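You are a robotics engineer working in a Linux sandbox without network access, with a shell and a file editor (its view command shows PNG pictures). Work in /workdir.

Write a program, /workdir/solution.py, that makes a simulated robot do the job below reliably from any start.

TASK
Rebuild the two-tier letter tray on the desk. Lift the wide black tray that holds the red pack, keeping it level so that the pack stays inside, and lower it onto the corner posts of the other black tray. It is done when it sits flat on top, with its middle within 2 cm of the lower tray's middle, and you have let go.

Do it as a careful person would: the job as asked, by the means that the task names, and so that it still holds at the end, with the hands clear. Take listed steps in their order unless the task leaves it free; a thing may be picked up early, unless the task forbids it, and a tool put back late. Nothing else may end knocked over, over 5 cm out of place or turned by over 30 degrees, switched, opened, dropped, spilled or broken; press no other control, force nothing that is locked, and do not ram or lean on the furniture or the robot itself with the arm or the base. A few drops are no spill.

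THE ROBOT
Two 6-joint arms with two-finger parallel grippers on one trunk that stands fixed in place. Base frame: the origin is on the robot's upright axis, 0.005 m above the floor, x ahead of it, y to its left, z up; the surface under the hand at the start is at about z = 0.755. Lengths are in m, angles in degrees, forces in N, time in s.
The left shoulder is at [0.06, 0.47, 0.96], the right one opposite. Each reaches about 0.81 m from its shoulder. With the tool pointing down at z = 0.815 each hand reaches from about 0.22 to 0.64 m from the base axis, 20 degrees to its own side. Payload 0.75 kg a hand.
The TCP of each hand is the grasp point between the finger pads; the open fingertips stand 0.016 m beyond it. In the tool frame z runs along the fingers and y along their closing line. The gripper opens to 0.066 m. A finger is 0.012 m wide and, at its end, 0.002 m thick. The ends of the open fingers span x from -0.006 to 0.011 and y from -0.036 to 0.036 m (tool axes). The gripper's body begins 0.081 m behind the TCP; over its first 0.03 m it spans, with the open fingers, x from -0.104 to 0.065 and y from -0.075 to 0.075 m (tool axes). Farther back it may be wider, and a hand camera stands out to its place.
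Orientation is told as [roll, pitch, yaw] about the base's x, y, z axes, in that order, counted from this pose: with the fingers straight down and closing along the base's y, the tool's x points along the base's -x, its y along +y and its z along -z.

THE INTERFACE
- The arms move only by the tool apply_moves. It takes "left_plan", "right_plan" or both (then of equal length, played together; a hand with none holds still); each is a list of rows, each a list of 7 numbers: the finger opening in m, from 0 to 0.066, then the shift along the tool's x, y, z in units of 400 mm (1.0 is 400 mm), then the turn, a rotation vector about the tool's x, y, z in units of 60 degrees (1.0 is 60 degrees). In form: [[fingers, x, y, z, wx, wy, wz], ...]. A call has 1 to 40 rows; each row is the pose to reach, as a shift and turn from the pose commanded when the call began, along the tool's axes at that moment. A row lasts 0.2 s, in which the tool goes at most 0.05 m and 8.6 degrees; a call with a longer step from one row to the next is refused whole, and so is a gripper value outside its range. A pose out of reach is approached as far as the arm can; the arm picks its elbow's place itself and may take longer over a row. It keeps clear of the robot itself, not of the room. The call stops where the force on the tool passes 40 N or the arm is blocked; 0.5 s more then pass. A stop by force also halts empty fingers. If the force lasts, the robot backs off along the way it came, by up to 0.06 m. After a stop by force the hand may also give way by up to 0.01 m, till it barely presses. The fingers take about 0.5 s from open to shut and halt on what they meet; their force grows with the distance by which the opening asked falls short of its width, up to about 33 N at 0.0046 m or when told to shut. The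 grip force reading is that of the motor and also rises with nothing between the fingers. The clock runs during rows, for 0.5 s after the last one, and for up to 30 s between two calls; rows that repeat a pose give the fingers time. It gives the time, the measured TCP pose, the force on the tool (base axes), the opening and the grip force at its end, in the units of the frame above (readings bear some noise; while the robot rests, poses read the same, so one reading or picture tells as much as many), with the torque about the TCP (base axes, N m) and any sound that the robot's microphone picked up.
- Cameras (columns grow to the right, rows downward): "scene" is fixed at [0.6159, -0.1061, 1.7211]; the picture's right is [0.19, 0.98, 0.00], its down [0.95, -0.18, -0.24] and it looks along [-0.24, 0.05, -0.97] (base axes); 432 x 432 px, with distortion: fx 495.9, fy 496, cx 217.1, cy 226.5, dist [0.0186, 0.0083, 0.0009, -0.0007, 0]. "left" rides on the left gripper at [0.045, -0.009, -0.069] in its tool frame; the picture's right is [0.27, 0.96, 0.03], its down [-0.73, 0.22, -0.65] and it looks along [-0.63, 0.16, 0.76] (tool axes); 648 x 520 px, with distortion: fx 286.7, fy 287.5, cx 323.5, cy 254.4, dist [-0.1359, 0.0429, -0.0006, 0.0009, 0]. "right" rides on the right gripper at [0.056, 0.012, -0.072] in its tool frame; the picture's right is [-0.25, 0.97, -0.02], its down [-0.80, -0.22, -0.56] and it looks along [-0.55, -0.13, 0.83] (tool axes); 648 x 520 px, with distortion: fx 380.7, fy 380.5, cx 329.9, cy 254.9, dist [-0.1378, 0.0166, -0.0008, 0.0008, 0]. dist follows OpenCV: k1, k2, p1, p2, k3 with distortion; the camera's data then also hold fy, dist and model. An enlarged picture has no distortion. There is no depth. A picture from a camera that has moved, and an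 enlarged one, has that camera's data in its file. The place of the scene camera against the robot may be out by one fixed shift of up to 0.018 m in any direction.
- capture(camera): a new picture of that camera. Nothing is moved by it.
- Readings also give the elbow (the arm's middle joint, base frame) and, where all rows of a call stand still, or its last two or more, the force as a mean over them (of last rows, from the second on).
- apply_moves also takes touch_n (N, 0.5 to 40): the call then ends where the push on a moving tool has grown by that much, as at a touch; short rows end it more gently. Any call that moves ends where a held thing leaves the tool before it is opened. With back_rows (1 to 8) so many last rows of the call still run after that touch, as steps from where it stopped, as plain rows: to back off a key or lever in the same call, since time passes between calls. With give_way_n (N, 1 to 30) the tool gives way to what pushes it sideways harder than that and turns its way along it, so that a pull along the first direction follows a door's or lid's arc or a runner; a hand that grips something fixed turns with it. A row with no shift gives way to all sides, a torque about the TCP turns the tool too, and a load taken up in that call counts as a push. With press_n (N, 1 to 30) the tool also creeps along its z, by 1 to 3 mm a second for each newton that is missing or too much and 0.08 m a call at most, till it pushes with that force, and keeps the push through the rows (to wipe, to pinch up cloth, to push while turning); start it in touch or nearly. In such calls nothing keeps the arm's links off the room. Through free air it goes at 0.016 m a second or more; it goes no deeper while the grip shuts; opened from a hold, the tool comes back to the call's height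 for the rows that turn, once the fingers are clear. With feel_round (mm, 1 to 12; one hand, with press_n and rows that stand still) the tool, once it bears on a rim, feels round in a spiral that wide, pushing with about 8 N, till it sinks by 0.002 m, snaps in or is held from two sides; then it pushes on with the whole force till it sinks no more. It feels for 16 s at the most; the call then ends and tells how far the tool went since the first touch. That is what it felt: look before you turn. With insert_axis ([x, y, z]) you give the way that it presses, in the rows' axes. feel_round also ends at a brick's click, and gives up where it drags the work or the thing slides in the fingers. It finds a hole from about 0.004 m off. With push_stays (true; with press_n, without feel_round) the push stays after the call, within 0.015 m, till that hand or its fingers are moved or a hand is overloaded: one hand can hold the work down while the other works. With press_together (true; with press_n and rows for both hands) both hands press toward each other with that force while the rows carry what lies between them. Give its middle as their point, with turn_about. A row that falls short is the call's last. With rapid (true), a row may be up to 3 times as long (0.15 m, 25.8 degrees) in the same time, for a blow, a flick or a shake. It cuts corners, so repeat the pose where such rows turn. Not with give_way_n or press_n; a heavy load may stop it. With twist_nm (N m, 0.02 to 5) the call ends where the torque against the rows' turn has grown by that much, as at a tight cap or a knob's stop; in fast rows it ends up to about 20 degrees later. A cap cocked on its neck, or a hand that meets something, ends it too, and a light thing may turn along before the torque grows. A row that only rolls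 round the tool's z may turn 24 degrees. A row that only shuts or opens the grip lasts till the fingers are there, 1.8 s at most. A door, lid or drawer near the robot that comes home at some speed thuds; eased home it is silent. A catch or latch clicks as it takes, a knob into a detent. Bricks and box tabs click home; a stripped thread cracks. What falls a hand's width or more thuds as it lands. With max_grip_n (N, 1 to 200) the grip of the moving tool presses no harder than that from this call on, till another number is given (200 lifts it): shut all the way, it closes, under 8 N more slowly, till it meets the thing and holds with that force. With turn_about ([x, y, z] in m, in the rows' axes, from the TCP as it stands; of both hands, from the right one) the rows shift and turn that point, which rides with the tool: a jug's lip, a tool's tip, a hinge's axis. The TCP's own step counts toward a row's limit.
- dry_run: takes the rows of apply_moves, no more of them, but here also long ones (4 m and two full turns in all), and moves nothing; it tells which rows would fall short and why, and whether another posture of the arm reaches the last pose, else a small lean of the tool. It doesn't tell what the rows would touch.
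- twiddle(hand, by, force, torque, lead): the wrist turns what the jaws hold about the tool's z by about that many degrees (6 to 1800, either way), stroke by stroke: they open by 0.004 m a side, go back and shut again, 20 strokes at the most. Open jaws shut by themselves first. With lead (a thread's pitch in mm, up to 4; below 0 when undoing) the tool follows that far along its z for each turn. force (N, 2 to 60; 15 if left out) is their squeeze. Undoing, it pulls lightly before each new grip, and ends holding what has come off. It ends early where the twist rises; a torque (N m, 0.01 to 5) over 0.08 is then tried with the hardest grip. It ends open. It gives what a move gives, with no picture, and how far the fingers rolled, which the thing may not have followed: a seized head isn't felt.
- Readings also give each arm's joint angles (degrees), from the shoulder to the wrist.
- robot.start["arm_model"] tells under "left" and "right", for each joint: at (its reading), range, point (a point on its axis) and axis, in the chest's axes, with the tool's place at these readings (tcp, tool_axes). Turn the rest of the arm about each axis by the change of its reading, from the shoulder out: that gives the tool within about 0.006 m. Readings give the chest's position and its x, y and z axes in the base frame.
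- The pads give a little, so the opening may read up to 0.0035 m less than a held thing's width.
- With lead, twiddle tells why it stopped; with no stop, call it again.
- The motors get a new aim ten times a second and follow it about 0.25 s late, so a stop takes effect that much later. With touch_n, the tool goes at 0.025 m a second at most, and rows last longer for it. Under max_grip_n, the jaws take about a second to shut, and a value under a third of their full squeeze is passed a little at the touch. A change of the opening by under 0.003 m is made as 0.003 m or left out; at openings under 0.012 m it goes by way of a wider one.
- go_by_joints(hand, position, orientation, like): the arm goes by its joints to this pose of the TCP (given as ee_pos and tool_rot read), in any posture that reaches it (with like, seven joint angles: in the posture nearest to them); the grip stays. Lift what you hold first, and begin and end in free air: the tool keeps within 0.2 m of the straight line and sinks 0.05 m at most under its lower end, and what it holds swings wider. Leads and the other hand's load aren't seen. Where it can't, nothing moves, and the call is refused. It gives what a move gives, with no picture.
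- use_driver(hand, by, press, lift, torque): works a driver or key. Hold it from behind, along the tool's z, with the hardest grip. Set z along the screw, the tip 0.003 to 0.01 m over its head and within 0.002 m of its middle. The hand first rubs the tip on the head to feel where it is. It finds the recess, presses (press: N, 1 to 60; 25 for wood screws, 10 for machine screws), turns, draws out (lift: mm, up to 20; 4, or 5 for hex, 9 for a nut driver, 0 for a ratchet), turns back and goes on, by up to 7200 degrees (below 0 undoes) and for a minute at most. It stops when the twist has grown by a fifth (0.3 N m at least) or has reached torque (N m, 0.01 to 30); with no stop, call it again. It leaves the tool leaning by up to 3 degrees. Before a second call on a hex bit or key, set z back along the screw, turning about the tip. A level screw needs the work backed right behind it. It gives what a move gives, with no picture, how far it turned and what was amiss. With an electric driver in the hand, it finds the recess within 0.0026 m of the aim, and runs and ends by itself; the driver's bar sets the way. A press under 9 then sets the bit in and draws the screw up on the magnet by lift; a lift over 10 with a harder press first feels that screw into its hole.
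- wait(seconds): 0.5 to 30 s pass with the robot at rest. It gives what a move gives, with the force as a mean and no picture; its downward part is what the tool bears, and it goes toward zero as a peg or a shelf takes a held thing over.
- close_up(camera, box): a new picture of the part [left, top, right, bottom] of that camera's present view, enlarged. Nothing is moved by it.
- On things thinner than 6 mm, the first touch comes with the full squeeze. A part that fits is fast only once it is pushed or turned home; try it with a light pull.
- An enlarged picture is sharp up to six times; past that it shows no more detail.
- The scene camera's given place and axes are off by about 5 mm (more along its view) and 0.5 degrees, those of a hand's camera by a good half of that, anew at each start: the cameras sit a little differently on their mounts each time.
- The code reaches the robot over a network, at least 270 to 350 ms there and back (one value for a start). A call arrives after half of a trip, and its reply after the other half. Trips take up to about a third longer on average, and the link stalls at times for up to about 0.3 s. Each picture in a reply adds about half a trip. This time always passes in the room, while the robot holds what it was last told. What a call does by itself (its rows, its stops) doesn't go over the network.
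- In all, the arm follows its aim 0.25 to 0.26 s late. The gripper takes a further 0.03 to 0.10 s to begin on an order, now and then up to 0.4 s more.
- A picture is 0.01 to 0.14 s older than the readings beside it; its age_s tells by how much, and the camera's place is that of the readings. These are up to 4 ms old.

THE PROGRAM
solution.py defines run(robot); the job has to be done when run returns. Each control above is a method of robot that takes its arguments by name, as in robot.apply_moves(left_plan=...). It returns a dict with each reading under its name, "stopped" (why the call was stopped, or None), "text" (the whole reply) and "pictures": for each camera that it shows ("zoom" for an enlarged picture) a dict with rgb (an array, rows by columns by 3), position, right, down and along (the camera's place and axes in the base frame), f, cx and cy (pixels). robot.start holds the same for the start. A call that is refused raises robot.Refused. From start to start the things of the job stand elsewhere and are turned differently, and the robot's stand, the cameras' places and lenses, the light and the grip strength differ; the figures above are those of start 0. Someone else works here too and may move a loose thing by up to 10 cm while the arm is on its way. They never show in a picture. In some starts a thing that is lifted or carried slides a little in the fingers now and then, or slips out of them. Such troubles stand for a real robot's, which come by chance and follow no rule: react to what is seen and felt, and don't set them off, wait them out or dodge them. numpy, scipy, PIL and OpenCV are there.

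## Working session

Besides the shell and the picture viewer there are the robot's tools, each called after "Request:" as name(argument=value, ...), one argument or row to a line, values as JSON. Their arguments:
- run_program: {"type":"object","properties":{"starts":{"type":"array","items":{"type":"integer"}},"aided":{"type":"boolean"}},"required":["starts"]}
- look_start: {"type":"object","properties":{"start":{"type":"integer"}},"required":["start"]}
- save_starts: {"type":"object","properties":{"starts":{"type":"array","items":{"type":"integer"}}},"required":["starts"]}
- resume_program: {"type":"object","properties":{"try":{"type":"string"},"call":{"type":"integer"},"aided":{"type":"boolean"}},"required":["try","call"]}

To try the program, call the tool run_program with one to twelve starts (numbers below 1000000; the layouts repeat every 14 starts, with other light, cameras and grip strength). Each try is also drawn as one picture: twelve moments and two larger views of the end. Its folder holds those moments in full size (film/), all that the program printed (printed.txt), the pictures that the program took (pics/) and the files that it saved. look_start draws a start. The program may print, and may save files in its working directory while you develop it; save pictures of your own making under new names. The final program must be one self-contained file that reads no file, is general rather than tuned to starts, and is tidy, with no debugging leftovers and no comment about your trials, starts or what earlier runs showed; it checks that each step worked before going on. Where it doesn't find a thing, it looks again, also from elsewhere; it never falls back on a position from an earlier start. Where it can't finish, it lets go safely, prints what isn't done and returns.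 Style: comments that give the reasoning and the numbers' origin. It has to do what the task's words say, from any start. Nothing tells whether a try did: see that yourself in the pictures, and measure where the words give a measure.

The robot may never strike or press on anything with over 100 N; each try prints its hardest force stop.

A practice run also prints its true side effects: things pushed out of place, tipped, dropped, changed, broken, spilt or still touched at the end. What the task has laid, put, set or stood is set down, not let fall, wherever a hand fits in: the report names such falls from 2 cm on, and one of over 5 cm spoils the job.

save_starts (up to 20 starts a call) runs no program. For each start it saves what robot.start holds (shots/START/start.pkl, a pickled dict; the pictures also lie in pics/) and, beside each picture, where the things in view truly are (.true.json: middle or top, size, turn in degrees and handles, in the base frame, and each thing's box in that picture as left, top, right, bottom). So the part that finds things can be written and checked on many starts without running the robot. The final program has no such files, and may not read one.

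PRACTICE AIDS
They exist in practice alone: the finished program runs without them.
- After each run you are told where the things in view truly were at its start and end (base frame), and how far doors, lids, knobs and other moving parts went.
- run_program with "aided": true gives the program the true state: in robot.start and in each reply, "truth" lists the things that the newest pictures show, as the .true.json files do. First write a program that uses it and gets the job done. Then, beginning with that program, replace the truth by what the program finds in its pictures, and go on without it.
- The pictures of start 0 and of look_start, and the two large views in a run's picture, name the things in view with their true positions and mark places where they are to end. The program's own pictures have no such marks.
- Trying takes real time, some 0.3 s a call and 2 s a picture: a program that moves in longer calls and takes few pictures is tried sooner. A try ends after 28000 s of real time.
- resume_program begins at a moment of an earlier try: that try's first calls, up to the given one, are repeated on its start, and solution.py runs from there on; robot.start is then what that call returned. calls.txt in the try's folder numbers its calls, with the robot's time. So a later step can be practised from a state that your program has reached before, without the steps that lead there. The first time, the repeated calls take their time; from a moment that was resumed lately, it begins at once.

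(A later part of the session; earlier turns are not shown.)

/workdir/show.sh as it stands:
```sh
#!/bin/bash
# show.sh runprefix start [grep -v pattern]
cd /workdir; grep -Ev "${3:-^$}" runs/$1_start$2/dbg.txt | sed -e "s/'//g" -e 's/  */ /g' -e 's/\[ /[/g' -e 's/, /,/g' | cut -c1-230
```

```bash
cd /workdir && cat dev/p3_arm.py dev/p4_plan.py
```

```text
# ---------------------------------------------------------------------------
# The arms
# ---------------------------------------------------------------------------

FINGERS_DOWN = pose(turn=(0, 180, 0))
WIDE_OPEN = 0.066
FINGERTIP = 0.016           # beyond the TCP
# How far friction keeps each joint behind its command (half its lost motion on
# reversing). The shoulder's comes to a centimetre at the hand.
LAG = np.array([0.12, 1.05, 0.35, 0.12, 0.2, 0.15])


class Trouble(Exception):
    """A step has not worked; the text says what was seen or felt."""


class Arm:
    """One arm. Its methods take and give poses as the motors read them; as_read and
    as_seen translate from and to the scene camera's frame, in which trays are kept."""

    def __init__(self, robot, readings, name):
        self.robot, self.readings, self.name = robot, readings, name
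        model = robot.start["arm_model"][name]
        points = np.array([*model["point"], model["tcp"]]) + robot.start["chest position"]
        self.shoulder = points[1]
        self.links = norm(np.diff(points[[1, 3, 5, 7]], axis=0))
        # Here the shoulder and elbow count from the straight arm, so their ranges shift.
        self.limits = np.delete(np.array(model["range"], float), 2, 0)
        self.limits[1:3] += (self.joints()[1:3] - np.array(model["at"])[[1, 3]])[:, None]
        self.command = self.tcp()
        self.droop = np.zeros(6)        # command less reading, apart from LAG
        self.opening = WIDE_OPEN
        self.shift = np.zeros(3)        # a place as read, less that place as seen
        self.skew = np.eye(4)           # the true tool in the tool as read
        # The hand's camera, with the fingers in its view, in the tool's frame.
        self.camera = View(robot.start["pictures"][name], self.fingers(WIDE_OPEN), inv(self.tcp()))

    def tcp(self):
        T = pose(self.readings[self.name + "_ee_pos"])
        angles = self.readings[self.name + "_tool_rot"]
        T[:3, :3] = Rotation.from_euler("xyz", angles, degrees=True).as_matrix()
        return T @ FINGERS_DOWN

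    def joints(self):
        return self.solve(self.tcp())[0]

    def width(self):
        return self.readings[self.name + "_gripper_width"]

    def as_read(self, T):
        return pose(self.shift) @ T @ inv(self.skew)

    def as_seen(self, T):
        return pose(-self.shift) @ T @ self.skew

    def solve(self, T):
        """Joint angles (elbow up, wrist bent down) for one pose or an array of them,
        and the wrist's distance from the shoulder."""
        upper, fore, hand = self.links
        wrist = T[..., :3, 3] - hand * T[..., :3, 2] - self.shoulder
        span = norm(wrist)
        swing = np.arctan2(wrist[..., 1], wrist[..., 0])
        bend = np.arccos(np.clip((span ** 2 - upper ** 2 - fore ** 2) / (2 * upper * fore), -1, 1))
        dip = (np.arctan2(norm(wrist[..., :2]), wrist[..., 2])
               - np.arctan2(fore * np.sin(bend), upper + fore * np.cos(bend)))
        forearm = Rotation.from_euler("ZY", np.stack([swing, dip + bend], -1).reshape(-1, 2))
        rest = forearm.inv().as_matrix().reshape(T[..., :3, :3].shape) @ T[..., :3, :3]
        angles = [swing, dip, bend, np.arctan2(rest[..., 1, 2], rest[..., 0, 2]),
                  np.arccos(np.clip(rest[..., 2, 2], -1, 1)),
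                  np.arctan2(rest[..., 2, 1], -rest[..., 2, 0])]
        return np.degrees(np.stack(angles, -1)), span

    def frames(self, q):
        """The poses of the elbow, the wrist and the TCP; z runs along each link."""
        upper, fore, hand = (pose((0, 0, length)) for length in self.links)
        elbow = pose(self.shoulder) @ about("z", q[0]) @ about("y", q[1]) @ upper
        wrist = elbow @ about("y", q[2]) @ about("z", q[3]) @ fore
        return elbow, wrist, wrist @ about("y", q[4]) @ about("z", q[5]) @ hand

    def fingers(self, width):
        """Wedges round the two fingers, in the tool's frame, with 3 mm to spare."""
        inner, tip = width / 2 - 0.003, FINGERTIP + 0.003
        wedge = np.r_[box((-0.04, inner, -0.09), (0.04, inner + 0.05, tip)),
                      face((0, 1, 0.55), (0, inner + 0.009, tip)),
                      face((1, 0, 0.15), (0.014, 0, tip)),
                      face((-1, 0, 0.15), (-0.009, 0, tip))]
        return [wedge, wedge * (1, -1, 1, 1)]

    def solids(self, q):
        """Boxes round the links, the gripper's slide, its camera bracket and its
        neck, in the scene camera's frame."""
        elbow, wrist, tcp = (self.as_seen(T) for T in self.frames(q))
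        link = [box((-0.04, -0.035, -0.32), (0.04, 0.035, 0.03))]
        hand = [box((-0.03, -0.078, -0.125), (0.03, 0.078, -0.08)),
                box((-0.13, -0.026, -0.14), (0.065, 0.026, -0.08)),
                box((-0.035, -0.035, -0.22), (0.035, 0.035, -0.08))]
        return placed(link, elbow) + placed(link, wrist) + placed(hand + self.fingers(0), tcp)

    def look(self, blockers):
        """A picture from the hand's camera, placed in the scene camera's frame."""
        picture = self.robot.capture(camera=self.name)["pictures"][self.name]
        tcp = self.as_seen(self.tcp())
        return View(picture, blockers + placed(self.fingers(self.width()), tcp),
                    tcp @ inv(self.tcp()))

    def send(self, commands):
        """Plays commanded poses as rows, then rests for two rows to settle."""
        poses = [self.command]
        for T in commands:
            first, step = poses[-1], step_to(poses[-1], T)
            n = int(max(norm(step[:3]) / 0.048, norm(step[3:]) / 8.2)) + 1     # a row's limits
            poses += [nudged(first, step * k / n) for k in range(1, n + 1)]
        poses = poses[1:] + poses[-1:] * 2
        for k in range(0, len(poses), 40):
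            part = poses[k:k + 40]
            steps = [step_to(np.eye(4), inv(self.command) @ T) for T in part]
            rows = [np.r_[self.opening, s[:3] / 0.4, s[3:] / 60].tolist() for s in steps]
            try:
                reply = self.robot.apply_moves(**{self.name + "_plan": rows})
            except self.robot.Refused as refusal:
                raise Trouble(f"a move of the {self.name} arm was refused: {refusal}") from None
            self.readings.update(reply)
            if reply["stopped"]:
                self.command, self.droop = self.tcp(), np.zeros(6)
                raise Trouble(f"the {self.name} arm was stopped: {reply['stopped']}")
            self.command = part[-1]

    def follow(self, path):
        """Goes through joint angles, each command leading by the joint's lag."""
        start = last = self.joints()
        lead = self.solve(self.command)[0] - start
        commands, way = [], np.zeros(6)
        for q in path:
            moving = abs(q - last) > 0.04          # less is lost in the readings' rounding
            way = np.where(moving, np.sign(q - last), way)
            last = np.where(moving, q, last)
            lead = np.where(moving, self.droop + way * LAG, lead)
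            commands.append(self.frames(q + lead)[2])
        self.send(commands)
        # What a joint missed is put down to droop; half of it after a short move,
        # where sticking and slipping scatter the result by some 0.15 degrees.
        trust = np.where(abs(path[-1] - start) > 2, 0.8, 0.5) * abs(way)
        self.droop += trust * np.clip(path[-1] - self.joints(), -2, 2)

    def glide(self, poses, pace=0.025):
        """Goes through poses along straight lines, by pace (m) a row. A degree counts
        as 5 mm: so far it swings the far corner of a held tray."""
        path, first = [], self.tcp()
        for T in poses:
            step = step_to(first, T)
            n = int(max(norm(step[:3]), 0.005 * norm(step[3:])) / pace) + 1
            path += [nudged(first, step * k / n) for k in range(1, n + 1)]
            first = T
        self.follow(self.solve(np.array(path))[0])

    def swing(self, T):
        """Goes to a pose by the joints, so that none of them passes its range."""
        first, last = self.joints(), self.solve(T)[0]
        self.follow(np.linspace(first, last, int(abs(last - first).max() / 5) + 2)[1:])

    def settle(self, T, within=0.002):
        """Repeats the last bit of a move till the readings agree with its aim."""
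        for _ in range(3):
            step = step_to(self.tcp(), T)
            if norm(step[:3]) < within and norm(step[3:]) < 1:
                return
            self.glide([T], 0.005)

    def set_fingers(self, opening):
        self.opening = opening
        self.send([self.command] * 2)


# ---------------------------------------------------------------------------
# Planning: which hand takes which wall, and which way the tray travels
# ---------------------------------------------------------------------------

DEEP_GRIP = 0.030       # TCP under the rim; the fingertips stay 11 mm over the floor
SHALLOW_GRIP = 0.017    # the fingertips stay 5 mm over the pack
ASTRIDE = 0.028         # opening for passing over a wall: 12 mm of play a side
SAG = 2.5               # the pads let a tray that hangs by one wall dip by so much
CLEARANCE = 0.028       # of the carried tray over the other one's rim
STAND_FRONT = 0.20      # the robot's own stand ends at x = 0.17
HANDOVER_COST = 3       # costs are scaled so that 1 is a pose or step that is just awkward


class Grip:
    """A hand on a side wall (side: 1 left, -1 right), abreast of the centre of mass.
    It may lean along the wall, which brings its wrist nearer to its shoulder."""

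    def __init__(self, arm, side, facing, lean, pack):
        self.arm, self.side, self.facing, self.lean = arm, side, facing, lean
        wall = (BALANCE_X, side * (HALF_WIDTH - SIDE_WALL / 2))
        # The pack reaches 0.085 m from its face's middle, the inner finger 0.02 m from the wall.
        depth = SHALLOW_GRIP if pack is None or norm(pack[:2] - wall) < 0.105 else DEEP_GRIP
        spot = pose((*wall, HEIGHT - depth))
        tool = about("z", facing) @ about("y", -lean) @ FINGERS_DOWN
        # The true TCP in the tray's frame, while the tray stands and while it hangs.
        self.standing = spot @ tool
        self.hanging = self.sagged(self.standing)
        self.cost = 0.3 * (lean / 25) ** 2 + 0.3 * (depth == SHALLOW_GRIP)

    def sagged(self, tcp):
        return nudged(tcp, np.array([0, 0, 0, -self.side * SAG, 0, 0]))

    def posture(self):
        return self.arm, self.side, self.facing

    def tcp_for(self, tray):
        return self.arm.as_read(tray @ self.hanging)

    def tray(self):
        return self.arm.as_seen(self.arm.tcp()) @ inv(self.hanging)


def all_grips(arms, pack):
    """Past these leans the gripper's body or its camera would come down on the rim."""
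    return [Grip(*choice, pack) for choice in
            itertools.product(arms, (1, -1), (0, 180), (-18, -9, 0, 9, 18, 25))]


def strain(arm, tcps):
    """How awkward poses are: 0 where the arm is at ease, about 1 where it is nearly
    stretched or its wrist nearly straight, and infinite where it is no use trying."""
    q, span = arm.solve(tcps)
    slack = arm.links[:2].sum() - span
    room = np.minimum(q - arm.limits[:, 0], arm.limits[:, 1] - q).min(-1)
    cost = (np.maximum(0.065 - slack, 0) / 0.045) ** 2
    cost += (np.maximum(50 - q[..., 4], 0) / 25) ** 2 + (np.maximum(25 - room, 0) / 15) ** 2
    return np.where((slack > 0.008) & (q[..., 4] > 15) & (room > 5), cost, np.inf)


def crowding(grip, upper, lower):
    """A cost for bringing the fingers down within 8 mm of the other tray."""
    # The fingers' backs: 2 mm thick at the tip and about 0.5 mm more per mm upward.
    backs = [(x, side * (ASTRIDE / 2 + 0.002 + 0.5 * up), FINGERTIP - up)
             for x in (-0.01, 0.015) for side in (1, -1) for up in np.arange(0, 0.051, 0.005)]
    backs = carry(inv(lower) @ upper @ grip.standing, backs)
    room = min((backs @ part[:, :3].T + part[:, 3]).max(1).min() for part in TRAY_PARTS)
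    return 10 * max(1 - room / 0.008, 0)


class FreeRoom:
    """The part of the desk that the tray may sweep: where the two trays stand, between
    them, and from there to the robot. Beyond it, tall things may stand."""

    CELL, CORNER = 0.005, np.array([0.0, -1.2])

    def __init__(self, *trays):
        feet = [(FOOT_POINTS @ T.T)[:, :2] for T in trays]
        between = np.concatenate(feet)
        between[:, 0] = np.minimum(between[:, 0], min(foot[:, 0].max() for foot in feet) - 0.03)
        taken = np.ones((240, 480), np.uint8)
        for points in feet + [between]:
            points = np.r_[points, points * (0, 1)]
            cells = np.rint((points - self.CORNER) / self.CELL).astype(np.int32)
            cv2.fillConvexPoly(taken, cv2.convexHull(cells[:, ::-1].copy()), 0)
        self.depth = self.CELL * (ndimage.distance_transform_edt(taken)
                                  - ndimage.distance_transform_edt(1 - taken))

    def beyond(self, points):
        """How far points lie outside the free room (below 0 inside it)."""
        cells = np.rint((points[..., :2] - self.CORNER) / self.CELL).astype(int)
        cells = np.clip(cells, 0, np.array(self.depth.shape) - 1)
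        return self.depth[cells[..., 0], cells[..., 1]]


def tray_routes(upper, lower):
    """Level routes from over the upper tray's place to over the lower tray, as arrays
    of poses, with their costs. Each has two straight legs and turns on them or between."""
    start, end = upper[:2, 3], lower[:2, 3]
    vias = [(start + end) / 2]
    vias += [(x, start[1] + part * (end[1] - start[1]))
             for x in np.arange(0.37, 0.54, 0.02) for part in (0, 0.25, 0.5, 0.75, 1)]
    short = wrapped(yaw_of(lower) - yaw_of(upper))
    # Both open ends should face one way; back to front is the last resort.
    turns = [(short, 0), (wrapped(short + 180), 12)]
    if abs(short) > 120:
        turns.append((short - 360 * np.sign(short), 0))
    timings = [(0, 1), (0.5, 0.5), (1, 1), (0, 0), (0.25, 0.75), (0.5, 1), (0, 0.5)]
    tracks, costs = [], []
    for via, (turn, cost), timing in itertools.product(vias, turns, timings):
        corners = np.c_[[start, via, via, end], yaw_of(upper) + turn * np.array([0, *timing, 1])]
        gone = np.r_[0, np.cumsum(norm(np.diff(corners, axis=0) * (1, 1, 0.003)) + 1e-6)]
        tracks.append([np.interp(np.linspace(0, gone[-1], 25), gone, c) for c in corners.T])
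        costs.append(cost + gone[-1])
    x, y, yaw = np.transpose(tracks, (1, 0, 2))
    routes = np.tile(pose((0, 0, lower[2, 3] + HEIGHT + CLEARANCE)), (*x.shape, 1, 1))
    routes[..., 0, 3], routes[..., 1, 3] = x, y
    routes[..., 0, 0] = routes[..., 1, 1] = np.cos(np.radians(yaw))
    routes[..., 1, 0] = np.sin(np.radians(yaw))
    routes[..., 0, 1] = -routes[..., 1, 0]

    feet = FOOT_POINTS @ routes.swapaxes(-1, -2)
    beyond = FreeRoom(upper, lower).beyond(feet).max(2)
    costs = np.array(costs) + (np.maximum(beyond.max(1), 0) / 0.015) ** 2
    costs += np.maximum(beyond + 0.02, 0).mean(1) / 0.02         # rather keep 2 cm inside it
    # Both trays stand on the desk, but a little nearer to the robot it ends, and a tray
    # that slipped there would fall to the floor.
    costs += (np.maximum(min(start[0], end[0]) - 0.02 - x.min(1), 0) / 0.02) ** 2
    nearest = min(STAND_FRONT, feet[:, [0, -1], :, 0].min() - 0.001)
    costs[feet[..., 0].min((1, 2)) < nearest] = np.inf
    keep = costs < costs.min() + 25
    return routes[keep], costs[keep]


def plan_carry(arms, upper, lower, pack, held=None, liked=None):
    """The cheapest way to bring the tray over the lower one, as one or two legs of
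    (grip, poses). With two, the other hand takes the opposite wall on the way.
    It begins with the held grip, or else rather with one in the liked posture."""
    routes, costs = tray_routes(upper, lower)
    so_far, from_here = {}, {}
    for grip in all_grips(arms, pack) + ([held] if held else []):
        along = strain(grip.arm, grip.tcp_for(routes))
        # On the far wall the hand would stand out among the things behind the trays.
        along[grip.side * routes[..., 0, 1] > 0.7] = np.inf
        landing = strain(grip.arm, grip.tcp_for(raised(routes[:, -1:], -CLEARANCE)))
        rest = np.maximum(np.maximum.accumulate(along[:, ::-1], 1)[:, ::-1], landing)
        if np.isfinite(rest).any():
            from_here[grip] = rest
        if grip is held:
            so_far[grip] = np.maximum.accumulate(along, 1)
            so_far[grip][:, 0] = 0          # it may hand over where it is
        elif held is None:
            taking = max(strain(grip.arm, grip.arm.as_read(raised(upper, z) @ grip.standing))
                         for z in (0, 0.06))
            if np.isfinite(taking):
                so_far[grip] = (np.maximum(np.maximum.accumulate(along, 1), taking)
                                + grip.cost + crowding(grip, upper, lower)
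                                + 1.5 * (grip.posture() != liked))

    best, legs = np.inf, None
    for first, before in so_far.items():
        if first in from_here:
            total = costs + before[:, -1] + from_here[first][:, -1]
            r = total.argmin()
            if total[r] < best:
                best, legs = total[r], [(first, routes[r])]
        for second, after in from_here.items():
            if second.arm is first.arm or second.side == first.side:
                continue
            # Each hand has to be on its own side, or the arms would cross.
            left = first if first.arm.name == "left" else second
            own_side = left.side * routes[..., 1, 1]
            total = costs[:, None] + before + after + second.cost + HANDOVER_COST + 1 - own_side
            total += after[:, -1:] + np.where(own_side > 0.75, 0, np.inf)
            r, k = np.unravel_index(total.argmin(), total.shape)
            if total[r, k] < best:
                best, legs = total[r, k], [(first, routes[r, :k + 1]), (second, routes[r, k:])]
    if legs is None:
        raise Trouble("no hand reaches from the one tray to the other")
    return legs


def stages(poses):
    """A route cut into parts in which the tray's corners go about 6 cm at most."""
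    length = sum(gap(A, B) for A, B in zip(poses, poses[1:]))
    return np.array_split(poses, min(int(length / 0.06) + 1, len(poses)))


def viewpoints(grip, tray, room, shared):
    """TCP poses from which the hand's camera sees most of a tray, the best first. Over
    a tray that it shares with the other hand, it keeps to its own side."""
    arm, rated = grip.arm, []
    asides = np.array([0, 0.06, 0.12]) + 0.08 * shared
    for back, aside, up, lean in itertools.product((0.05, 0.10, 0.15, 0.20), asides,
                                                   (0.19, 0.25), (-20, -5, 10)):
        T = (levelled(tray) @ pose((0, grip.side * aside, up), (0, 0, grip.facing))
             @ pose((-back, 0, 0), (0, -lean, 0)) @ FINGERS_DOWN)
        cost = strain(arm, arm.as_read(T)) + abs(lean - grip.lean) / 40
        # The hand stands out 0.13 m ahead of its fingers and 0.08 m to the other sides.
        hand = carry(T, [(-0.13, 0, -0.12), (0.08, 0, -0.12), (0, 0.08, -0.1), (0, -0.08, -0.1)])
        cost += (max(room.beyond(hand).max(), 0) / 0.015) ** 2
        if np.isfinite(cost):
            _, _, motion, outline = edge_pieces(arm.camera, inv(T) @ tray)
            known = motion[outline].T @ motion[outline] + inv(spread_of(0.02, 5))
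            variance = np.diag(inv(known))
            doubt = np.sqrt(variance[:3].sum() + variance[3:].sum() * np.radians(HALF_LENGTH) ** 2)
            rated.append((cost + doubt / 0.002, T))
    return [T for _, T in sorted(rated, key=lambda pair: pair[0])]
```

```bash
cd /workdir && sed -n 1,420p dev/p5_job.py
```

```text
# ---------------------------------------------------------------------------
# Looking for the trays with the scene camera
# ---------------------------------------------------------------------------

DESK_Z = 0.755          # roughly; the fits find the true height
ON_ITS_PLANE = spread_of(0.005, 1.5, 0.05, 0.0003)      # a tray that can only slide and turn


class Lookout:
    """The scene camera. It may be 2 cm off against the robot, but it is off alike for
    both trays, so it tells to a millimetre how they lie to each other."""

    def __init__(self, robot, arms):
        self.robot, self.arms = robot, arms
        self.camera = View(robot.start["pictures"]["scene"])

    def arm_solids(self, but=None):
        return [solid for arm in self.arms if arm is not but for solid in arm.solids(arm.joints())]

    def overview(self):
        return View(self.robot.capture(camera="scene")["pictures"]["scene"], self.arm_solids())

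    def close_up(self, point, radius):
        last = self.camera.size - 1
        half = min(radius * self.camera.pixels_per_m(point), last.min() / 2)
        middle = np.clip(self.camera.project(point), half, last - half)
        reply = self.robot.close_up(camera="scene",
                                    box=np.r_[middle - half, middle + half].tolist())
        return View(reply["pictures"]["zoom"], self.arm_solids())

    def whole_view(self, T, other=None):
        return self.close_up(carry(T, (0, 0, HEIGHT / 2)), 0.23).behind(other)

    def corner_views(self, T, other=None):
        """About five times enlarged: a wall's rim is then over 10 px wide."""
        return [self.close_up(point, 0.08).behind(other)
                for point in carry(T, 0.74 * CORNERS + (0, 0, HEIGHT / 2))]

    def in_sight(self, T, other=None):
        """The share of a tray's rim that nothing known hides."""
        view = self.camera.behind(other)
        view.blockers = view.blockers + self.arm_solids()
        return view.shows(carry(T, RIM_POINTS)).mean()

    def stayed(self, T, within, other=None):
        """Whether a tray is still where it was seen, to within so much (m)."""
        fit = fit_tray([self.whole_view(T, other)], T, ON_ITS_PLANE)
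        dbg("stayed", gap(T, fit.T) * 1000, fit, "sight %.2f" % self.in_sight(T, other))  # DBG
        return fit.support > 0.6 and gap(T, fit.T) < within + 2 * min(fit.doubt, 0.003)

    def measure(self, guess, other=None):
        """The exact pose of a tray near a guess, whichever way round it lies."""
        view = self.whole_view(guess, other)
        tilt = 0.5 + tilt_of(guess) / 4         # a guess that leans is less sure of its lean
        rough = [fit_tray([view], guess @ about("z", turn), spread_of(0.008, 2, tilt, 0.012))
                 for turn in (0, 180)]
        dbg("rough", rough)  # DBG
        if best_of(rough).support < 0.6:
            return Fit(guess)
        views = self.corner_views(best_of(rough).T, other)
        fine = [fit_tray(views, fit.T, spread_of(0.005, 1, tilt + 0.5, 0.012)) for fit in rough]
        dbg("fine", fine, best_of(fine).T)  # DBG
        return best_of(fine)

    def confirm(self, fits, other=None):
        """Looks closely at the likeliest fits; the pose of one that holds, or None."""
        tried, found = [], []
        for fit in sorted(fits, key=lambda fit: -fit.evidence):
            if len(tried) == 4 or any(exact.support > 0.9 for exact in found):
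                break
            if all(min(gap(fit.T, T), gap(fit.T, T @ about("z", 180))) > 0.01 for T in tried):
                tried.append(fit.T)
                exact = self.measure(fit.T, other)
                if exact.support > 0.75 and exact.doubt < 0.003:
                    found.append(exact)
        return best_of(found).T if found else None


def standing_trays(view, desk_z):
    """Rough fits wherever a picture hints at a tray that stands on the desk."""
    return [fit_tray([view], guess, spread_of(0.008, 2, 0.5, 0.015))
            for guess in tray_guesses(view, desk_z, 10)]


def fallen_trays(view, lower, last):
    """Rough fits of a tray that has come down near its last pose, maybe on the lower one."""
    steps = np.random.default_rng(0).normal(size=(24, 6)) * (0.02, 0.02, 0, 0, 0, 6)
    places = [last] + [nudged(last, step) for step in steps]
    for height in (HEIGHT / 2, HEIGHT):
        places += [T for T in tray_guesses(view, lower[2, 3] + height, 8) if gap(T, last) < 0.25]
    return [fit_tray([view], at_rest(lower, T), spread_of(0.012, 4, 4, 0.008)) for T in places]


# ---------------------------------------------------------------------------
# The job
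# ---------------------------------------------------------------------------

ROUNDS = 8              # a slip or a moved tray costs one


class Job:
    def __init__(self, robot):
        readings = dict(robot.start)
        self.arms = [Arm(robot, readings, name) for name in ("left", "right")]
        self.lookout = Lookout(robot, self.arms)
        self.upper = self.lower = None      # the trays, as last seen
        self.pack = None                    # the pack's face, in the upper tray's frame
        self.grip = None                    # what carries the upper tray now

    # -- finding the trays ----------------------------------------------------

    def views(self):
        """The scene camera's picture, then, if more are wanted, one from each hand."""
        yield self.lookout.overview()
        for arm in reversed(self.arms):
            inward = -np.sign(arm.shoulder[1])
            # 0.35 m over the desk, leaning so that the camera looks ahead and down.
            arm.swing(pose(arm.shoulder, (0, 0, 40 * inward)) @ pose((0.33, 0, 0.15))
                      @ FINGERS_DOWN)
            view = arm.look(self.lookout.arm_solids(but=arm))
            self.park(arm)
            yield view

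    def find_upper(self, view, fits):
        if self.upper is not None:
            fits = fits + fallen_trays(view, self.lower, self.upper)
        likely = sorted(fits, key=lambda fit: -fit.evidence)[:25]
        upper = self.lookout.confirm([fit for fit in likely if find_pack(view, fit.T) is not None])
        if upper is not None:
            self.pack = find_pack(self.lookout.whole_view(upper), upper)
        return upper

    def find_lower(self, upper, fits):
        """The lower tray at its last place or else among the fits, or None."""
        if self.lower is not None:
            views = self.lookout.corner_views(self.lower, upper)
            fit = fit_tray(views, self.lower, ON_ITS_PLANE)
            dbg("lower", gap(fit.T, self.lower) * 1000, fit, "sight %.2f" % self.lookout.in_sight(self.lower, upper))  # DBG
            if fit.support > 0.75 and fit.doubt < 0.001:
                return fit.T
        return self.lookout.confirm([fit for fit in fits() if
                                     self.lookout.in_sight(fit.T, upper) > 0.3
                                     and norm(fit.T[:3, 3] - upper[:3, 3]) > 0.1], upper)

    def lower_covered(self):
        return self.lookout.in_sight(self.lower, self.upper) < 0.25

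    def survey(self):
        """Finds both trays, with the hands out of the way. A lower tray that the upper
        one rests on and covers is measured later, when that has been lifted."""
        missing = "the tray with the red pack"
        for view in self.views():
            fits = standing_trays(view, DESK_Z if self.lower is None else self.lower[2, 3])
            upper = self.find_upper(view, fits)
            if upper is None:
                continue
            if self.lower is not None and misfit(self.lower, upper)[:, 2].max() > -HEIGHT / 2:
                self.upper = upper
                return
            missing = "the lower tray"
            lower = self.find_lower(upper, lambda: fits)
            if lower is not None:
                self.upper, self.lower = upper, lower
                return
        raise Trouble(f"{missing} is not to be seen")

    def track(self, exact=False):
        """Measures the held tray, and from it how it sits in the hand."""
        grip = self.grip
        self.check_hold(grip.arm)
        expected, tcp = grip.tray(), grip.arm.as_seen(grip.arm.tcp())
        spread = spread_of(0.003, 2.5, pivot=tcp[:3, 3] - expected[:3, 3])
        view = self.lookout.whole_view(expected)
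        fit = fit_tray([view], expected, spread)
        dbg("track", step_to(expected, fit.T) * MM, fit, fit.T)  # DBG
        if fit.support < 0.9:
            # In a slip the wall slides down between the pads and turns about them.
            pads, small = pose(grip.hanging[:3, 3]), view.shrunk(2)
            slips = [expected @ pads @ pose(turn=(grip.side * dip, nod, 0))
                     @ raised(inv(pads), -slide) for dip, nod, slide in
                     itertools.product((-4, 4, 12, 20), (-9, 0, 9), (0, 0.018, 0.036))]
            wide = spread_of(0.008, 4, pivot=tcp[:3, 3] - expected[:3, 3])
            slipped = best_of(fit_tray([small], T, wide) for T in slips).T
            other = fit_tray([view], slipped, wide)
            dbg("slip?", step_to(expected, other.T) * MM, other, other.T)  # DBG
            if other.evidence > 1.1 * max(fit.evidence, 0):
                fit, expected, spread = other, other.T, wide
            exact = True
        if exact or gap(expected, fit.T) > 0.006:
            fit = fit_tray(self.lookout.corner_views(fit.T), expected, spread, fit.T)
            dbg("exact", step_to(expected, fit.T) * MM, fit, fit.T)  # DBG
        if fit.support < 0.7:
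            raise Trouble("the held tray is not seen where the hand is")
        self.upper, grip.hanging = fit.T, inv(fit.T) @ tcp
        # With the TCP under 6 mm below the rim, the pads have only a strip of the wall left.
        turned = norm(step_to(grip.standing, grip.hanging)[3:])
        if grip.hanging[2, 3] > HEIGHT - 0.006 or turned > 16:
            raise Trouble("the tray has slid too far in the fingers")

    def upper_stayed(self):
        """Whether the upper tray is where it was last seen. A held one is measured anew."""
        before = self.upper
        if self.grip is not None:
            self.track(exact=True)
        elif not self.lookout.stayed(self.upper, 0.005):
            raise Trouble("the upper tray is no longer where it was")
        return norm(carry(before, CORNERS) - carry(self.upper, CORNERS)).max() < 0.005

    # -- taking hold and letting go -------------------------------------------

    def park(self, arm):
        """Draws a hand back to 0.2 m from its shoulder, where it hides least of the desk."""
        desk = np.array(list(itertools.product(np.arange(0.25, 0.75, 0.03),
                                               np.arange(-0.55, 0.5, 0.03), [DESK_Z])))
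        outward, eye = np.sign(arm.shoulder[1]), self.lookout.camera.eye
        places = [pose(arm.shoulder, (0, 0, outward * angle)) @ pose((0.2, 0, 0.1)) @ FINGERS_DOWN
                  for angle in (0, 25, 50)]
        arm.opening = WIDE_OPEN
        arm.swing(min(places, key=lambda T: hidden(eye, desk, arm.solids(arm.solve(T)[0])).sum()))

    def sight(self, grip):
        """Ties a hand to the scene camera's frame by looking at the upper tray with it.
        The two may disagree by 25 mm, and the hand may point 9 degrees off its reading."""
        arm, room = grip.arm, FreeRoom(self.upper, self.lower)
        for T in viewpoints(grip, self.upper, room, self.grip is not None)[:8:2]:
            arm.swing(arm.as_read(T))
            view, tcp = arm.look(self.lookout.arm_solids(but=arm)), arm.as_seen(arm.tcp())
            if not self.upper_stayed():
                continue
            spread = spread_of(0.015, 4, pivot=tcp[:3, 3] - self.upper[:3, 3])
            steps = np.random.default_rng(0).multivariate_normal(np.zeros(6), spread, 6)
            small = view.shrunk(3)
            rough = best_of(fit_tray([small], self.upper, spread, nudged(self.upper, step))
                            for step in [np.zeros(6), *steps])
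            fit = fit_tray([view], self.upper, spread, rough.T)
            true = self.upper @ inv(fit.T) @ tcp
            shift = arm.tcp()[:3, 3] - true[:3, 3]
            dbg("sight", arm.name, step_to(true, arm.tcp()) * MM, fit)  # DBG
            if fit.support > 0.75 and fit.doubt < 0.005 and norm(shift) < 0.045:
                arm.shift, arm.skew = shift, inv(arm.tcp()) @ pose(shift) @ true
                return
        raise Trouble(f"the {arm.name} hand's camera does not show the tray where it was")

    def choose_grip(self):
        """The first grip of the best plan, planned again once the hand's skew is known."""
        sighted = None
        for _ in range(3):
            grip = plan_carry(self.arms, self.upper, self.lower, self.pack, liked=sighted)[0][0]
            dbg("grip", grip)  # DBG
            if grip.posture() == sighted:
                break
            self.sight(grip)
            sighted = grip.posture()
        return grip

    def take(self, grip):
        """Brings the fingers down astride the wall and shuts them."""
        arm = grip.arm
        arm.opening = ASTRIDE
        for _ in range(3):
            over, at = (arm.as_read(self.upper @ raised(grip.standing, z)) for z in (0.065, 0))
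            arm.glide([raised(over, 0.02), over])
            arm.settle(over)
            if self.upper_stayed():
                break
        arm.glide([at], 0.01)
        arm.settle(at)
        dbg("at wall", step_to(at, arm.tcp()) * MM)  # DBG
        if norm(arm.tcp()[:3, 3] - at[:3, 3]) > 0.008:
            raise Trouble("the fingers did not get down beside the wall")
        arm.set_fingers(0)
        self.check_hold(arm)
        if not self.lookout.stayed(self.upper, 0.02):
            raise Trouble("the tray is not where the fingers were aimed")

    def check_hold(self, arm):
        if not 0.0015 < arm.width() < 0.01:
            raise Trouble(f"the {arm.name} fingers are {arm.width() * 1000:.1f} mm apart, "
                          "which is not the wall's thickness")

    def let_go(self, arm):
        """Opens, and leaves straight up along the wall."""
        arm.set_fingers(ASTRIDE)
        clear = pose(0.06 * self.upper[:3, 2]) @ arm.tcp()
        arm.glide([clear, raised(clear, 0.04)], 0.012)
        self.park(arm)

    def back_off(self):
        """After trouble: puts down what is held, where it is, and withdraws both hands."""
        carrier = self.grip.arm if self.grip else None
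        for arm in sorted(self.arms, key=lambda arm: arm is carrier):
            if arm is carrier:
                with contextlib.suppress(Trouble):
                    self.put_down()
                self.grip = None
            for _ in range(3):
                with contextlib.suppress(Trouble):
                    (self.park if arm.opening == WIDE_OPEN else self.let_go)(arm)
                    break

    # -- carrying -------------------------------------------------------------

    def move_tray(self, poses, pace):
        self.grip.arm.glide([self.grip.tcp_for(T) for T in poses], pace)

    def put_down(self):
        self.upper = self.grip.tray()
        self.check_hold(self.grip.arm)
        with contextlib.suppress(Trouble):
            self.track()
        self.upper = at_rest(self.lower, self.upper)
        dbg("put down", self.upper)  # DBG
        self.move_tray([self.upper], 0.005)

    def advance(self, poses):
        """Moves the tray at carrying height, and levels it again if it has dipped."""
        for _ in range(4):
            self.move_tray(poses, 0.012)
            self.track()
            if (carry(self.upper, CORNERS)[:, 2] > poses[-1][2, 3] - CLEARANCE / 2).all():
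                return
            poses = poses[-1:]
        raise Trouble("the tray does not stay level in the hand")

    def aloft(self):
        """Level and at carrying height, over where the upper tray is."""
        place = levelled(self.upper)
        place[2, 3] = self.lower[2, 3] + HEIGHT + CLEARANCE
        return place

    def lift(self):
        """Lifts the tray just clear, to see how it hangs, then to carrying height."""
        self.move_tray([raised(self.upper, 0.004), raised(self.upper, 0.025)], 0.005)
        self.track()
        self.advance([self.aloft()])

    def hand_over(self, grip):
        self.track(exact=True)
        self.sight(grip)
        self.take(grip)
        giver, self.grip = self.grip.arm, grip
        # The taker first leans against the sag that the weight will bring.
        self.move_tray([raised(self.upper, 0.004)], 0.005)
        self.let_go(giver)
        self.track(exact=True)
        self.advance([self.aloft()])

    def locate_lower(self):
        """Measures the lower tray past the held one, drawing that aside if need be."""
        def fits():
            return standing_trays(self.lookout.overview().behind(self.upper), self.lower[2, 3])

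        for _ in range(4):
            lower = None if self.lower_covered() else self.find_lower(self.upper, fits)
            if lower is not None:
                self.lower = lower
                return
            # Along the desk toward the hand's own side, keeping off what stands behind.
            aside = pose((-0.008, 0.045 * np.sign(self.grip.arm.shoulder[1]), 0))
            self.advance([aside @ self.aloft()])
        raise Trouble("the lower tray is not seen past the held one")

    def travel(self):
        """Carries the tray in short stages, so that a slip is seen before the tray has
        dragged far. False if the lower tray is seen to have moved on the way."""
        legs = plan_carry(self.arms, self.upper, self.lower, self.pack, held=self.grip)
        dbg("legs", [(g, len(p), len(stages(p))) for g, p in legs])  # DBG
        for grip, poses in legs:
            if grip is not self.grip:
                self.hand_over(grip)
            for stage in stages(poses):
                self.advance(stage)
                if not (self.lower_covered() or self.lookout.stayed(self.lower, 0.002, self.upper)):
                    return False
        return True

    def carry_over(self):
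        for _ in range(6):
            self.locate_lower()
            if self.travel():
                return
        raise Trouble("the lower tray does not stay in its place")

    def lower_onto(self):
        """Lowers the tray in steps, lining it up anew after each, till it rests. The
        walls that bear it are 4.6 mm thick, which is all that it may be off sideways."""
        self.track(exact=True)
        height = 0.014
        for _ in range(16):
            seat = seat_on(self.lower, self.upper)
            self.move_tray([seat @ pose((0, 0, height))], 0.003)
            self.track(exact=True)
            off = misfit(self.lower, self.upper)
            along, across = abs(off[:, :2]).max(0)
            dbg("height", height * 1000, "along", off[:2, 0] * 1000, "across", off[::2, 1] * 1000, "above", off[:, 2] * 1000)  # DBG
            if height > 0.01:
                height = 0.006
            elif height > 0:
                if across < 0.002 and along < 0.004:
                    height = -0.002
            elif across > 0.003 or along > 0.006:
                height = 0.006
            elif off[:, 2].max() > 0.003:
                height -= 0.001
            else:
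                return
        raise Trouble("the tray could not be lined up with the lower one")

    # -- the whole ------------------------------------------------------------

    def seated(self, within):
        """Whether the upper tray lies flat on top, no corner off by more than within."""
        off = misfit(self.lower, self.upper)
        dbg("SEATED? along", off[:2, 0] * 1000, "across", off[::2, 1] * 1000, "above", off[:, 2] * 1000)  # DBG
        return abs(off[:, 2]).max() < 0.005 and norm(off[:, :2]).max() < within

    def stack(self):
        grip = self.choose_grip()
```

```bash
cd /workdir && sed -n 418,460p dev/p5_job.py; cat dev/devtail.py dev/exp_drop.py dev/lib.py dev/t4b.py; ls runs | tail -30
```

```text
    def stack(self):
        grip = self.choose_grip()
        self.take(grip)
        self.grip = grip
        self.lift()
        self.carry_over()
        self.lower_onto()
        arm, self.grip = self.grip.arm, None
        self.let_go(arm)

    def do(self):
        """Looks, and stacks the trays till they are seen stacked. Returns what is left undone."""
        self.back_off()
        for left in range(ROUNDS, -1, -1):
            try:
                self.survey()
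                # While rounds are left, a tray that is askew is set again more neatly.
                if self.seated(0.010 if left > 2 else 0.018):
                    return None if self.pack is not None else "the pack is not seen in the tray"
                undone = "the upper tray does not sit flat on the lower one"
                if left:
                    self.stack()
            except Trouble as trouble:
                undone = f"the trays are not seen stacked: {trouble}"
                print(f"Backing off: {trouble}.")
                dbg("TROUBLE", trouble)  # DBG
                self.back_off()
        return undone


def run(robot):
    undone = Job(robot).do()
    print(f"Not done: {undone}." if undone else "Done: the trays are stacked, the pack inside.")


import pickle as _pickle, traceback as _tb
class _Rec:
    def __init__(s, robot):
        s._r = robot; s.start = robot.start; s.Refused = robot.Refused; s.log = [("start", {}, robot.start)]; s.t=0; s.tr={}; s.shown={}
    def __getattr__(s, n):
        def f(**kw):
            o = getattr(s._r, n)(**kw); s.t=o.get('time_s',s.t)
            for t in o.get('truth',[]):
                if 'tray' in t['name']: s.tr[t['name'][0]]=(*[round(c*1000) for c in t['centre']],round(t['yaw']),t['tilt'])
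            k=dict(o); k['pictures']={c:{**p,'rgb':None} for c,p in o['pictures'].items()}
            s.log.append((n, kw, k)); return o
        return f
np.set_printoptions(precision=1,suppress=True,linewidth=200,floatmode='fixed',sign=' ')
MM=np.array([1000,1000,1000,1,1,1])
Fit.__repr__=lambda f:'<s%.2f d%.1f q%.2f e%.0f>'%(f.support,f.doubt*1e3,f.score,f.evidence)
Grip.__repr__=lambda g:'%s/%d/%d/%d/%.0f'%(g.arm.name,g.side,g.facing,g.lean,1000*(HEIGHT-g.standing[2,3]))
def _f(x):
    if isinstance(x,float): return '%.1f'%x
    if isinstance(x,np.ndarray) and x.shape==(4,4): return '@(%.0f %.0f %.0f %.1f %.1f)'%(*(1000*carry(x,(0,0,.03))),yaw_of(x),tilt_of(x))
    return str(x)
_lines=[]; _fits=[]
def dbg(*a):
    ch={k:v for k,v in _R.tr.items() if _R.shown.get(k)!=v}; _R.shown.update(ch)
    _lines.append('%d %.0fs '%(len(_R.log)-1,_R.t)+' '.join(_f(x) for x in a)+(' | %s'%ch if ch else ''))
_ft=fit_tray
def fit_tray(views,*a,**k):
    f=_ft(views,*a,**k)
    _fits.append((len(_R.log)-1,[(v.idx,v.size[0],v.blockers) for v in views],a,k,f.T,f.support,f.score)); return f
_vi=View.__init__
def _vinit(s,*a):
    _vi(s,*a); s.idx=len(_R.log)-1
View.__init__=_vinit
_run=run
def run(robot):
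    global _R
    _R=_Rec(robot)
    try: _run(_R)
    except Exception: dbg(_tb.format_exc()); raise
    finally:
        dbg('END')
        open('dbg.txt','w').write('\n'.join(_lines)+'\n'); _pickle.dump((_R.log,_fits),open('log.pkl','wb'))


_mt=Job.move_tray; _st={}
def _move(self,poses,pace):
    if 'rng' not in _st:
        _st['rng']=np.random.default_rng(int(abs(self.lookout.camera.eye.sum())*1e5)+SEED); _st['n']=0
    _mt(self,poses,pace)
    if pace==0.012 and _st['n']<NDROP and _st['rng'].random()<PDROP and _st.get('travel'):
        _st['n']+=1; arm=self.grip.arm
        dbg('INJECT DROP',poses[-1],'lower',self.lower)
        arm.set_fingers(0.014); arm.set_fingers(0)
Job.move_tray=_move
_tv=Job.travel
def _travel(self):
    _st['travel']=True
    try: return _tv(self)
    finally: _st['travel']=False
Job.travel=_travel
import glob,pickle,json,time,sys,re
for f in sorted(glob.glob('/workdir/dev/p[0-9]_*.py')): exec(compile(open(f).read(),f,'exec'))
np.set_printoptions(precision=2,suppress=True,linewidth=200,floatmode='fixed',sign=' ')
def truthT(things,n):
    t=[t for t in things if n in t['name']][0]; yaw=t['yaw']
    return pose((*t['centre'][:2],t['foot_top_z'][0]),(0,0,yaw))
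def draw(view,Ts,k=1,text=''):
    im=(255*(view.rgb[:,:,::-1]/255.)**0.55).astype(np.uint8); im=cv2.resize(im,None,fx=k,fy=k,interpolation=cv2.INTER_CUBIC)
    for T in Ts:
        px,n,_,o=edge_pieces(view,T)
        for p,nn,oo in zip(px,n,o):
            t=nn[::-1]*(1,-1)*2.5
            a,b=[tuple(np.rint((((p+s*t)+.5)*k-.5)*16).astype(int).tolist()) for s in(-1,1)]
            cv2.line(im,a,b,(0,255,0) if oo else (255,255,0),1,cv2.LINE_AA,4)
    cv2.putText(im,text,(5,22),0,.7,(0,0,255),2)
    return im
def sheet(ims,n,name='v/z.png'):
    h=max(i.shape[0] for i in ims); w=max(i.shape[1] for i in ims)
    ims=[cv2.copyMakeBorder(i,0,h-i.shape[0],0,w-i.shape[1],0) for i in ims]
    while len(ims)%n: ims.append(ims[0]*0)
    cv2.imwrite(name,np.vstack([np.hstack(ims[i:i+n]) for i in range(0,len(ims),n)]))
MM=np.array([1000,1000,1000,1,1,1])
import os
class Run:
    def __init__(s,d):
        s.d='/workdir/runs/'+d; s.log,s.fits=pickle.load(open(s.d+'/log.pkl','rb'))[:2]
        files=sorted(f for f in glob.glob(s.d+'/pics/*.png') if not os.path.basename(f).startswith('000_'))
        idx=[i for i,(n,kw,r) in enumerate(s.log) if i and r['pictures']]
        assert len(idx)==len(files),(len(idx),len(files))
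        s.file=dict(zip(idx,files)); s.block={}
        for f in s.fits:
            for i,w,b in f[1]: s.block.setdefault(i,b)
    def view(s,i,blockers=None):
        p=dict(list(s.log[i][2]['pictures'].values())[0]); p['rgb']=cv2.imread(s.file[i])[:,:,::-1]
        return View(p,s.block.get(i,()) if blockers is None else blockers)
    def truth(s,i,name):
        for n,kw,r in s.log[i::-1]:
            for t in r.get('truth',[]):
                if name in t['name']: return t
exec(open('/workdir/dev/lib.py').read())
for s in range(14):
    st=pickle.load(open(f'shots/{s}/start.pkl','rb'))
    class R: start=st
    job=Job(R)
    th=json.load(open(glob.glob(f'shots/{s}/pics/*scene*.true.json')[0])); th=th['things'] if isinstance(th,dict) else th
    U,L=truthT(th,'upper'),truthT(th,'lower'); t=time.process_time()
    legs=plan_carry(job.arms,U,L,np.array([-.03,-.005,.02]))
    print(s,U[:2,3],L[:2,3],round(yaw_of(L)),[(g.arm.name,g.side,g.facing,g.lean,len(stages(p)),'xmin %.2f'%p[:,0,3].min(),'strain %.1f'%strain(g.arm,g.tcp_for(p)).max()) for g,p in legs],'%.1fs'%(time.process_time()-t))
005_start4
005_start5
005_start6
005_start7
006_start0
006_start12
006_start19
006_start7
007_start0
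007_start1
007_start3
008_start0
008_start1
008_start7
009_start0
009_start1
009_start2
009_start7
009_start8
009_start9
011_start1
011_start2
011_start3
011_start9
012_start11
012_start28
012_start4
012_start5
012_start6
012_start7
```

View /workdir/start0/pics/000_scene.png

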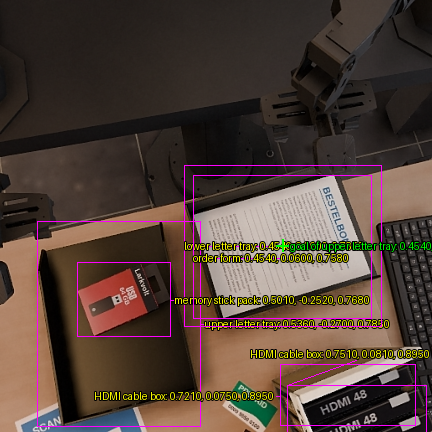

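```bash
cd /workdir && grep -H "TROUBLE" runs/009_*/dbg.txt runs/011_*/dbg.txt runs/012_*/dbg.txt | cut -c1-260; cat dev/t8.py; for s in 28 4; do ./show.sh 012 $s | tail -8; done
```

```text
runs/012_start11/dbg.txt:53 62s TROUBLE the tray has slid too far in the fingers
runs/012_start28/dbg.txt:46 66s TROUBLE the right fingers are 0.0 mm apart, which is not the wall's thickness | {'u': (466, -184, 827, -52, 12)}
runs/012_start28/dbg.txt:77 121s TROUBLE the right fingers are 0.0 mm apart, which is not the wall's thickness | {'u': (436, -159, 832, -53, 14)}
runs/012_start4/dbg.txt:40 52s TROUBLE the right fingers are 0.0 mm apart, which is not the wall's thickness | {'u': (396, -215, 824, -11, 17)}
runs/012_start4/dbg.txt:88 120s TROUBLE the right fingers are 0.0 mm apart, which is not the wall's thickness | {'u': (428, -28, 820, -18, 15)}
runs/012_start5/dbg.txt:39 53s TROUBLE the right fingers are 0.0 mm apart, which is not the wall's thickness | {'u': (448, -214, 797, -1, 0)}
runs/012_start5/dbg.txt:69 106s TROUBLE the right arm was stopped: stopped in row 8 (right hand): the held thing left the tool; the commanded pose is now the measured one | {'u': (440, -205, 797, -3, 0)}
runs/012_start5/dbg.txt:105 163s TROUBLE the right arm was stopped: stopped in row 3 (right hand): the force on the tool passed its limit at 40 N (the readings are from after the stop); the commanded pose is now the measured one | {'u': (436, -202, 885, -4, 1)
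runs/012_start5/dbg.txt:137 218s TROUBLE the right arm was stopped: stopped in row 9 (right hand): the held thing left the tool; the commanded pose is now the measured one | {'u': (435, -190, 797, -6, 0)}
runs/012_start5/dbg.txt:179 282s TROUBLE the right fingers are 0.0 mm apart, which is not the wall's thickness | {'u': (400, -126, 830, 1, 16), 'l': (454, 91, 797, -179, 0)}
runs/012_start5/dbg.txt:257 381s TROUBLE the held tray is not seen where the hand is
runs/012_start6/dbg.txt:36 51s TROUBLE the right fingers are 0.0 mm apart, which is not the wall's thickness | {'u': (489, -300, 784, 10, 0)}
runs/012_start6/dbg.txt:75 109s TROUBLE the right fingers are 0.0 mm apart, which is not the wall's thickness | {'u': (441, -211, 785, 18, 1)}
runs/012_start7/dbg.txt:40 51s TROUBLE the right fingers are 0.0 mm apart, which is not the wall's thickness | {'u': (440, -174, 788, 3, 0)}
runs/012_start7/dbg.txt:80 106s TROUBLE the right fingers are 0.0 mm apart, which is not the wall's thickness | {'u': (436, -132, 788, 3, 0)}
exec(open('/workdir/dev/lib.py').read())
np.set_printoptions(precision=2)
def jac(arm,q):
    T=arm.frames(q)[2]
    return np.array([step_to(T,arm.frames(q+e*.01)[2])*np.r_[[1/np.radians(.01)]*3,[100]*3] for e in np.eye(6)]).T
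for d in sorted(glob.glob('runs/01[12]*'))+['runs/009_start8','runs/009_start0']:
    r=Run(d[5:])
    class R: start=r.log[0][2]
    for h in('right','left'):
        rd=dict(R.start); arm=Arm(R,rd,h); taus=[];Fs=[]
        for n,kw,o in r.log[1:]:
            if h+'_plan' in kw and not o['stopped']:
                rd.update(o); W=np.r_[o[h+'_wrist_force'],o[h+'_torque']]; Fs.append((round(norm(W[:3])),round(1000*(arm.links[:2].sum()-arm.solve(arm.tcp())[1])),round(arm.joints()[4])))
                if arm.width()>.02: taus.append(jac(arm,arm.joints()).T@W)
        if len(taus)>3: print(d[5:],h,len(taus),abs(np.array(taus)).max(0),sorted(Fs)[-3:])
146 206s height 6.0 along [-1.5 -0.8] across [-0.7 -1.7] above [7.8 10.1 1.2 3.5]
148 211s track [0.0 -0.2 3.0 -0.1 -0.7 0.1] <s0.96 d2.6 q1.80 e107> @(463 50 854 -84.0 0.5) | {u: (453,62,845,-84,0)}
152 211s exact [-0.5 0.1 1.6 -0.1 -0.1 0.1] <s0.97 d0.6 q1.66 e238> @(462 50 852 -84.1 0.4) | {u: (454,62,845,-84,0)}
152 211s height -2.0 along [-3.0 -2.6] across [0.5 -0.1] above [2.7 2.3 2.3 1.9]
157 225s rough [<s0.96 d1.7 q1.79 e135>,<s0.83 d1.8 q1.33 e78>]
161 225s fine [<s0.98 d0.5 q1.69 e303>,<s0.67 d0.6 q1.11 e125>] @(462 50 852 -84.1 0.2)
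162 225s SEATED? along [-3.1 -2.5] across [0.7 -0.0] above [1.5 0.5 3.6 2.5]
162 225s END
148 198s height 6.0 along [3.2 2.3] across [-1.9 -0.8] above [6.1 6.7 4.7 5.3]
150 203s track [-0.3 -0.1 0.8 0.4 0.3 0.3] <s0.98 d1.5 q1.65 e99> @(475 -46 852 -18.6 0.3) | {u: (478,-34,848,-19,0)}
154 203s exact [-0.0 -0.1 0.2 0.5 0.3 0.2] <s0.96 d0.3 q1.61 e244> @(475 -46 851 -18.7 0.2)
154 203s height -2.0 along [2.0 1.9] across [0.7 0.9] above [-1.2 -2.6 0.9 -0.5]
159 217s rough [<s0.95 d1.2 q1.65 e126>,<s0.70 d1.9 q1.28 e76>] | {u: (478,-34,847,-19,0)}
163 217s fine [<s0.95 d0.3 q1.64 e305>,<s0.65 d0.5 q1.19 e151>] @(475 -47 852 -18.6 1.1)
164 217s SEATED? along [1.1 1.4] across [0.5 0.0] above [-2.1 -4.2 5.0 2.8]
164 217s END
```

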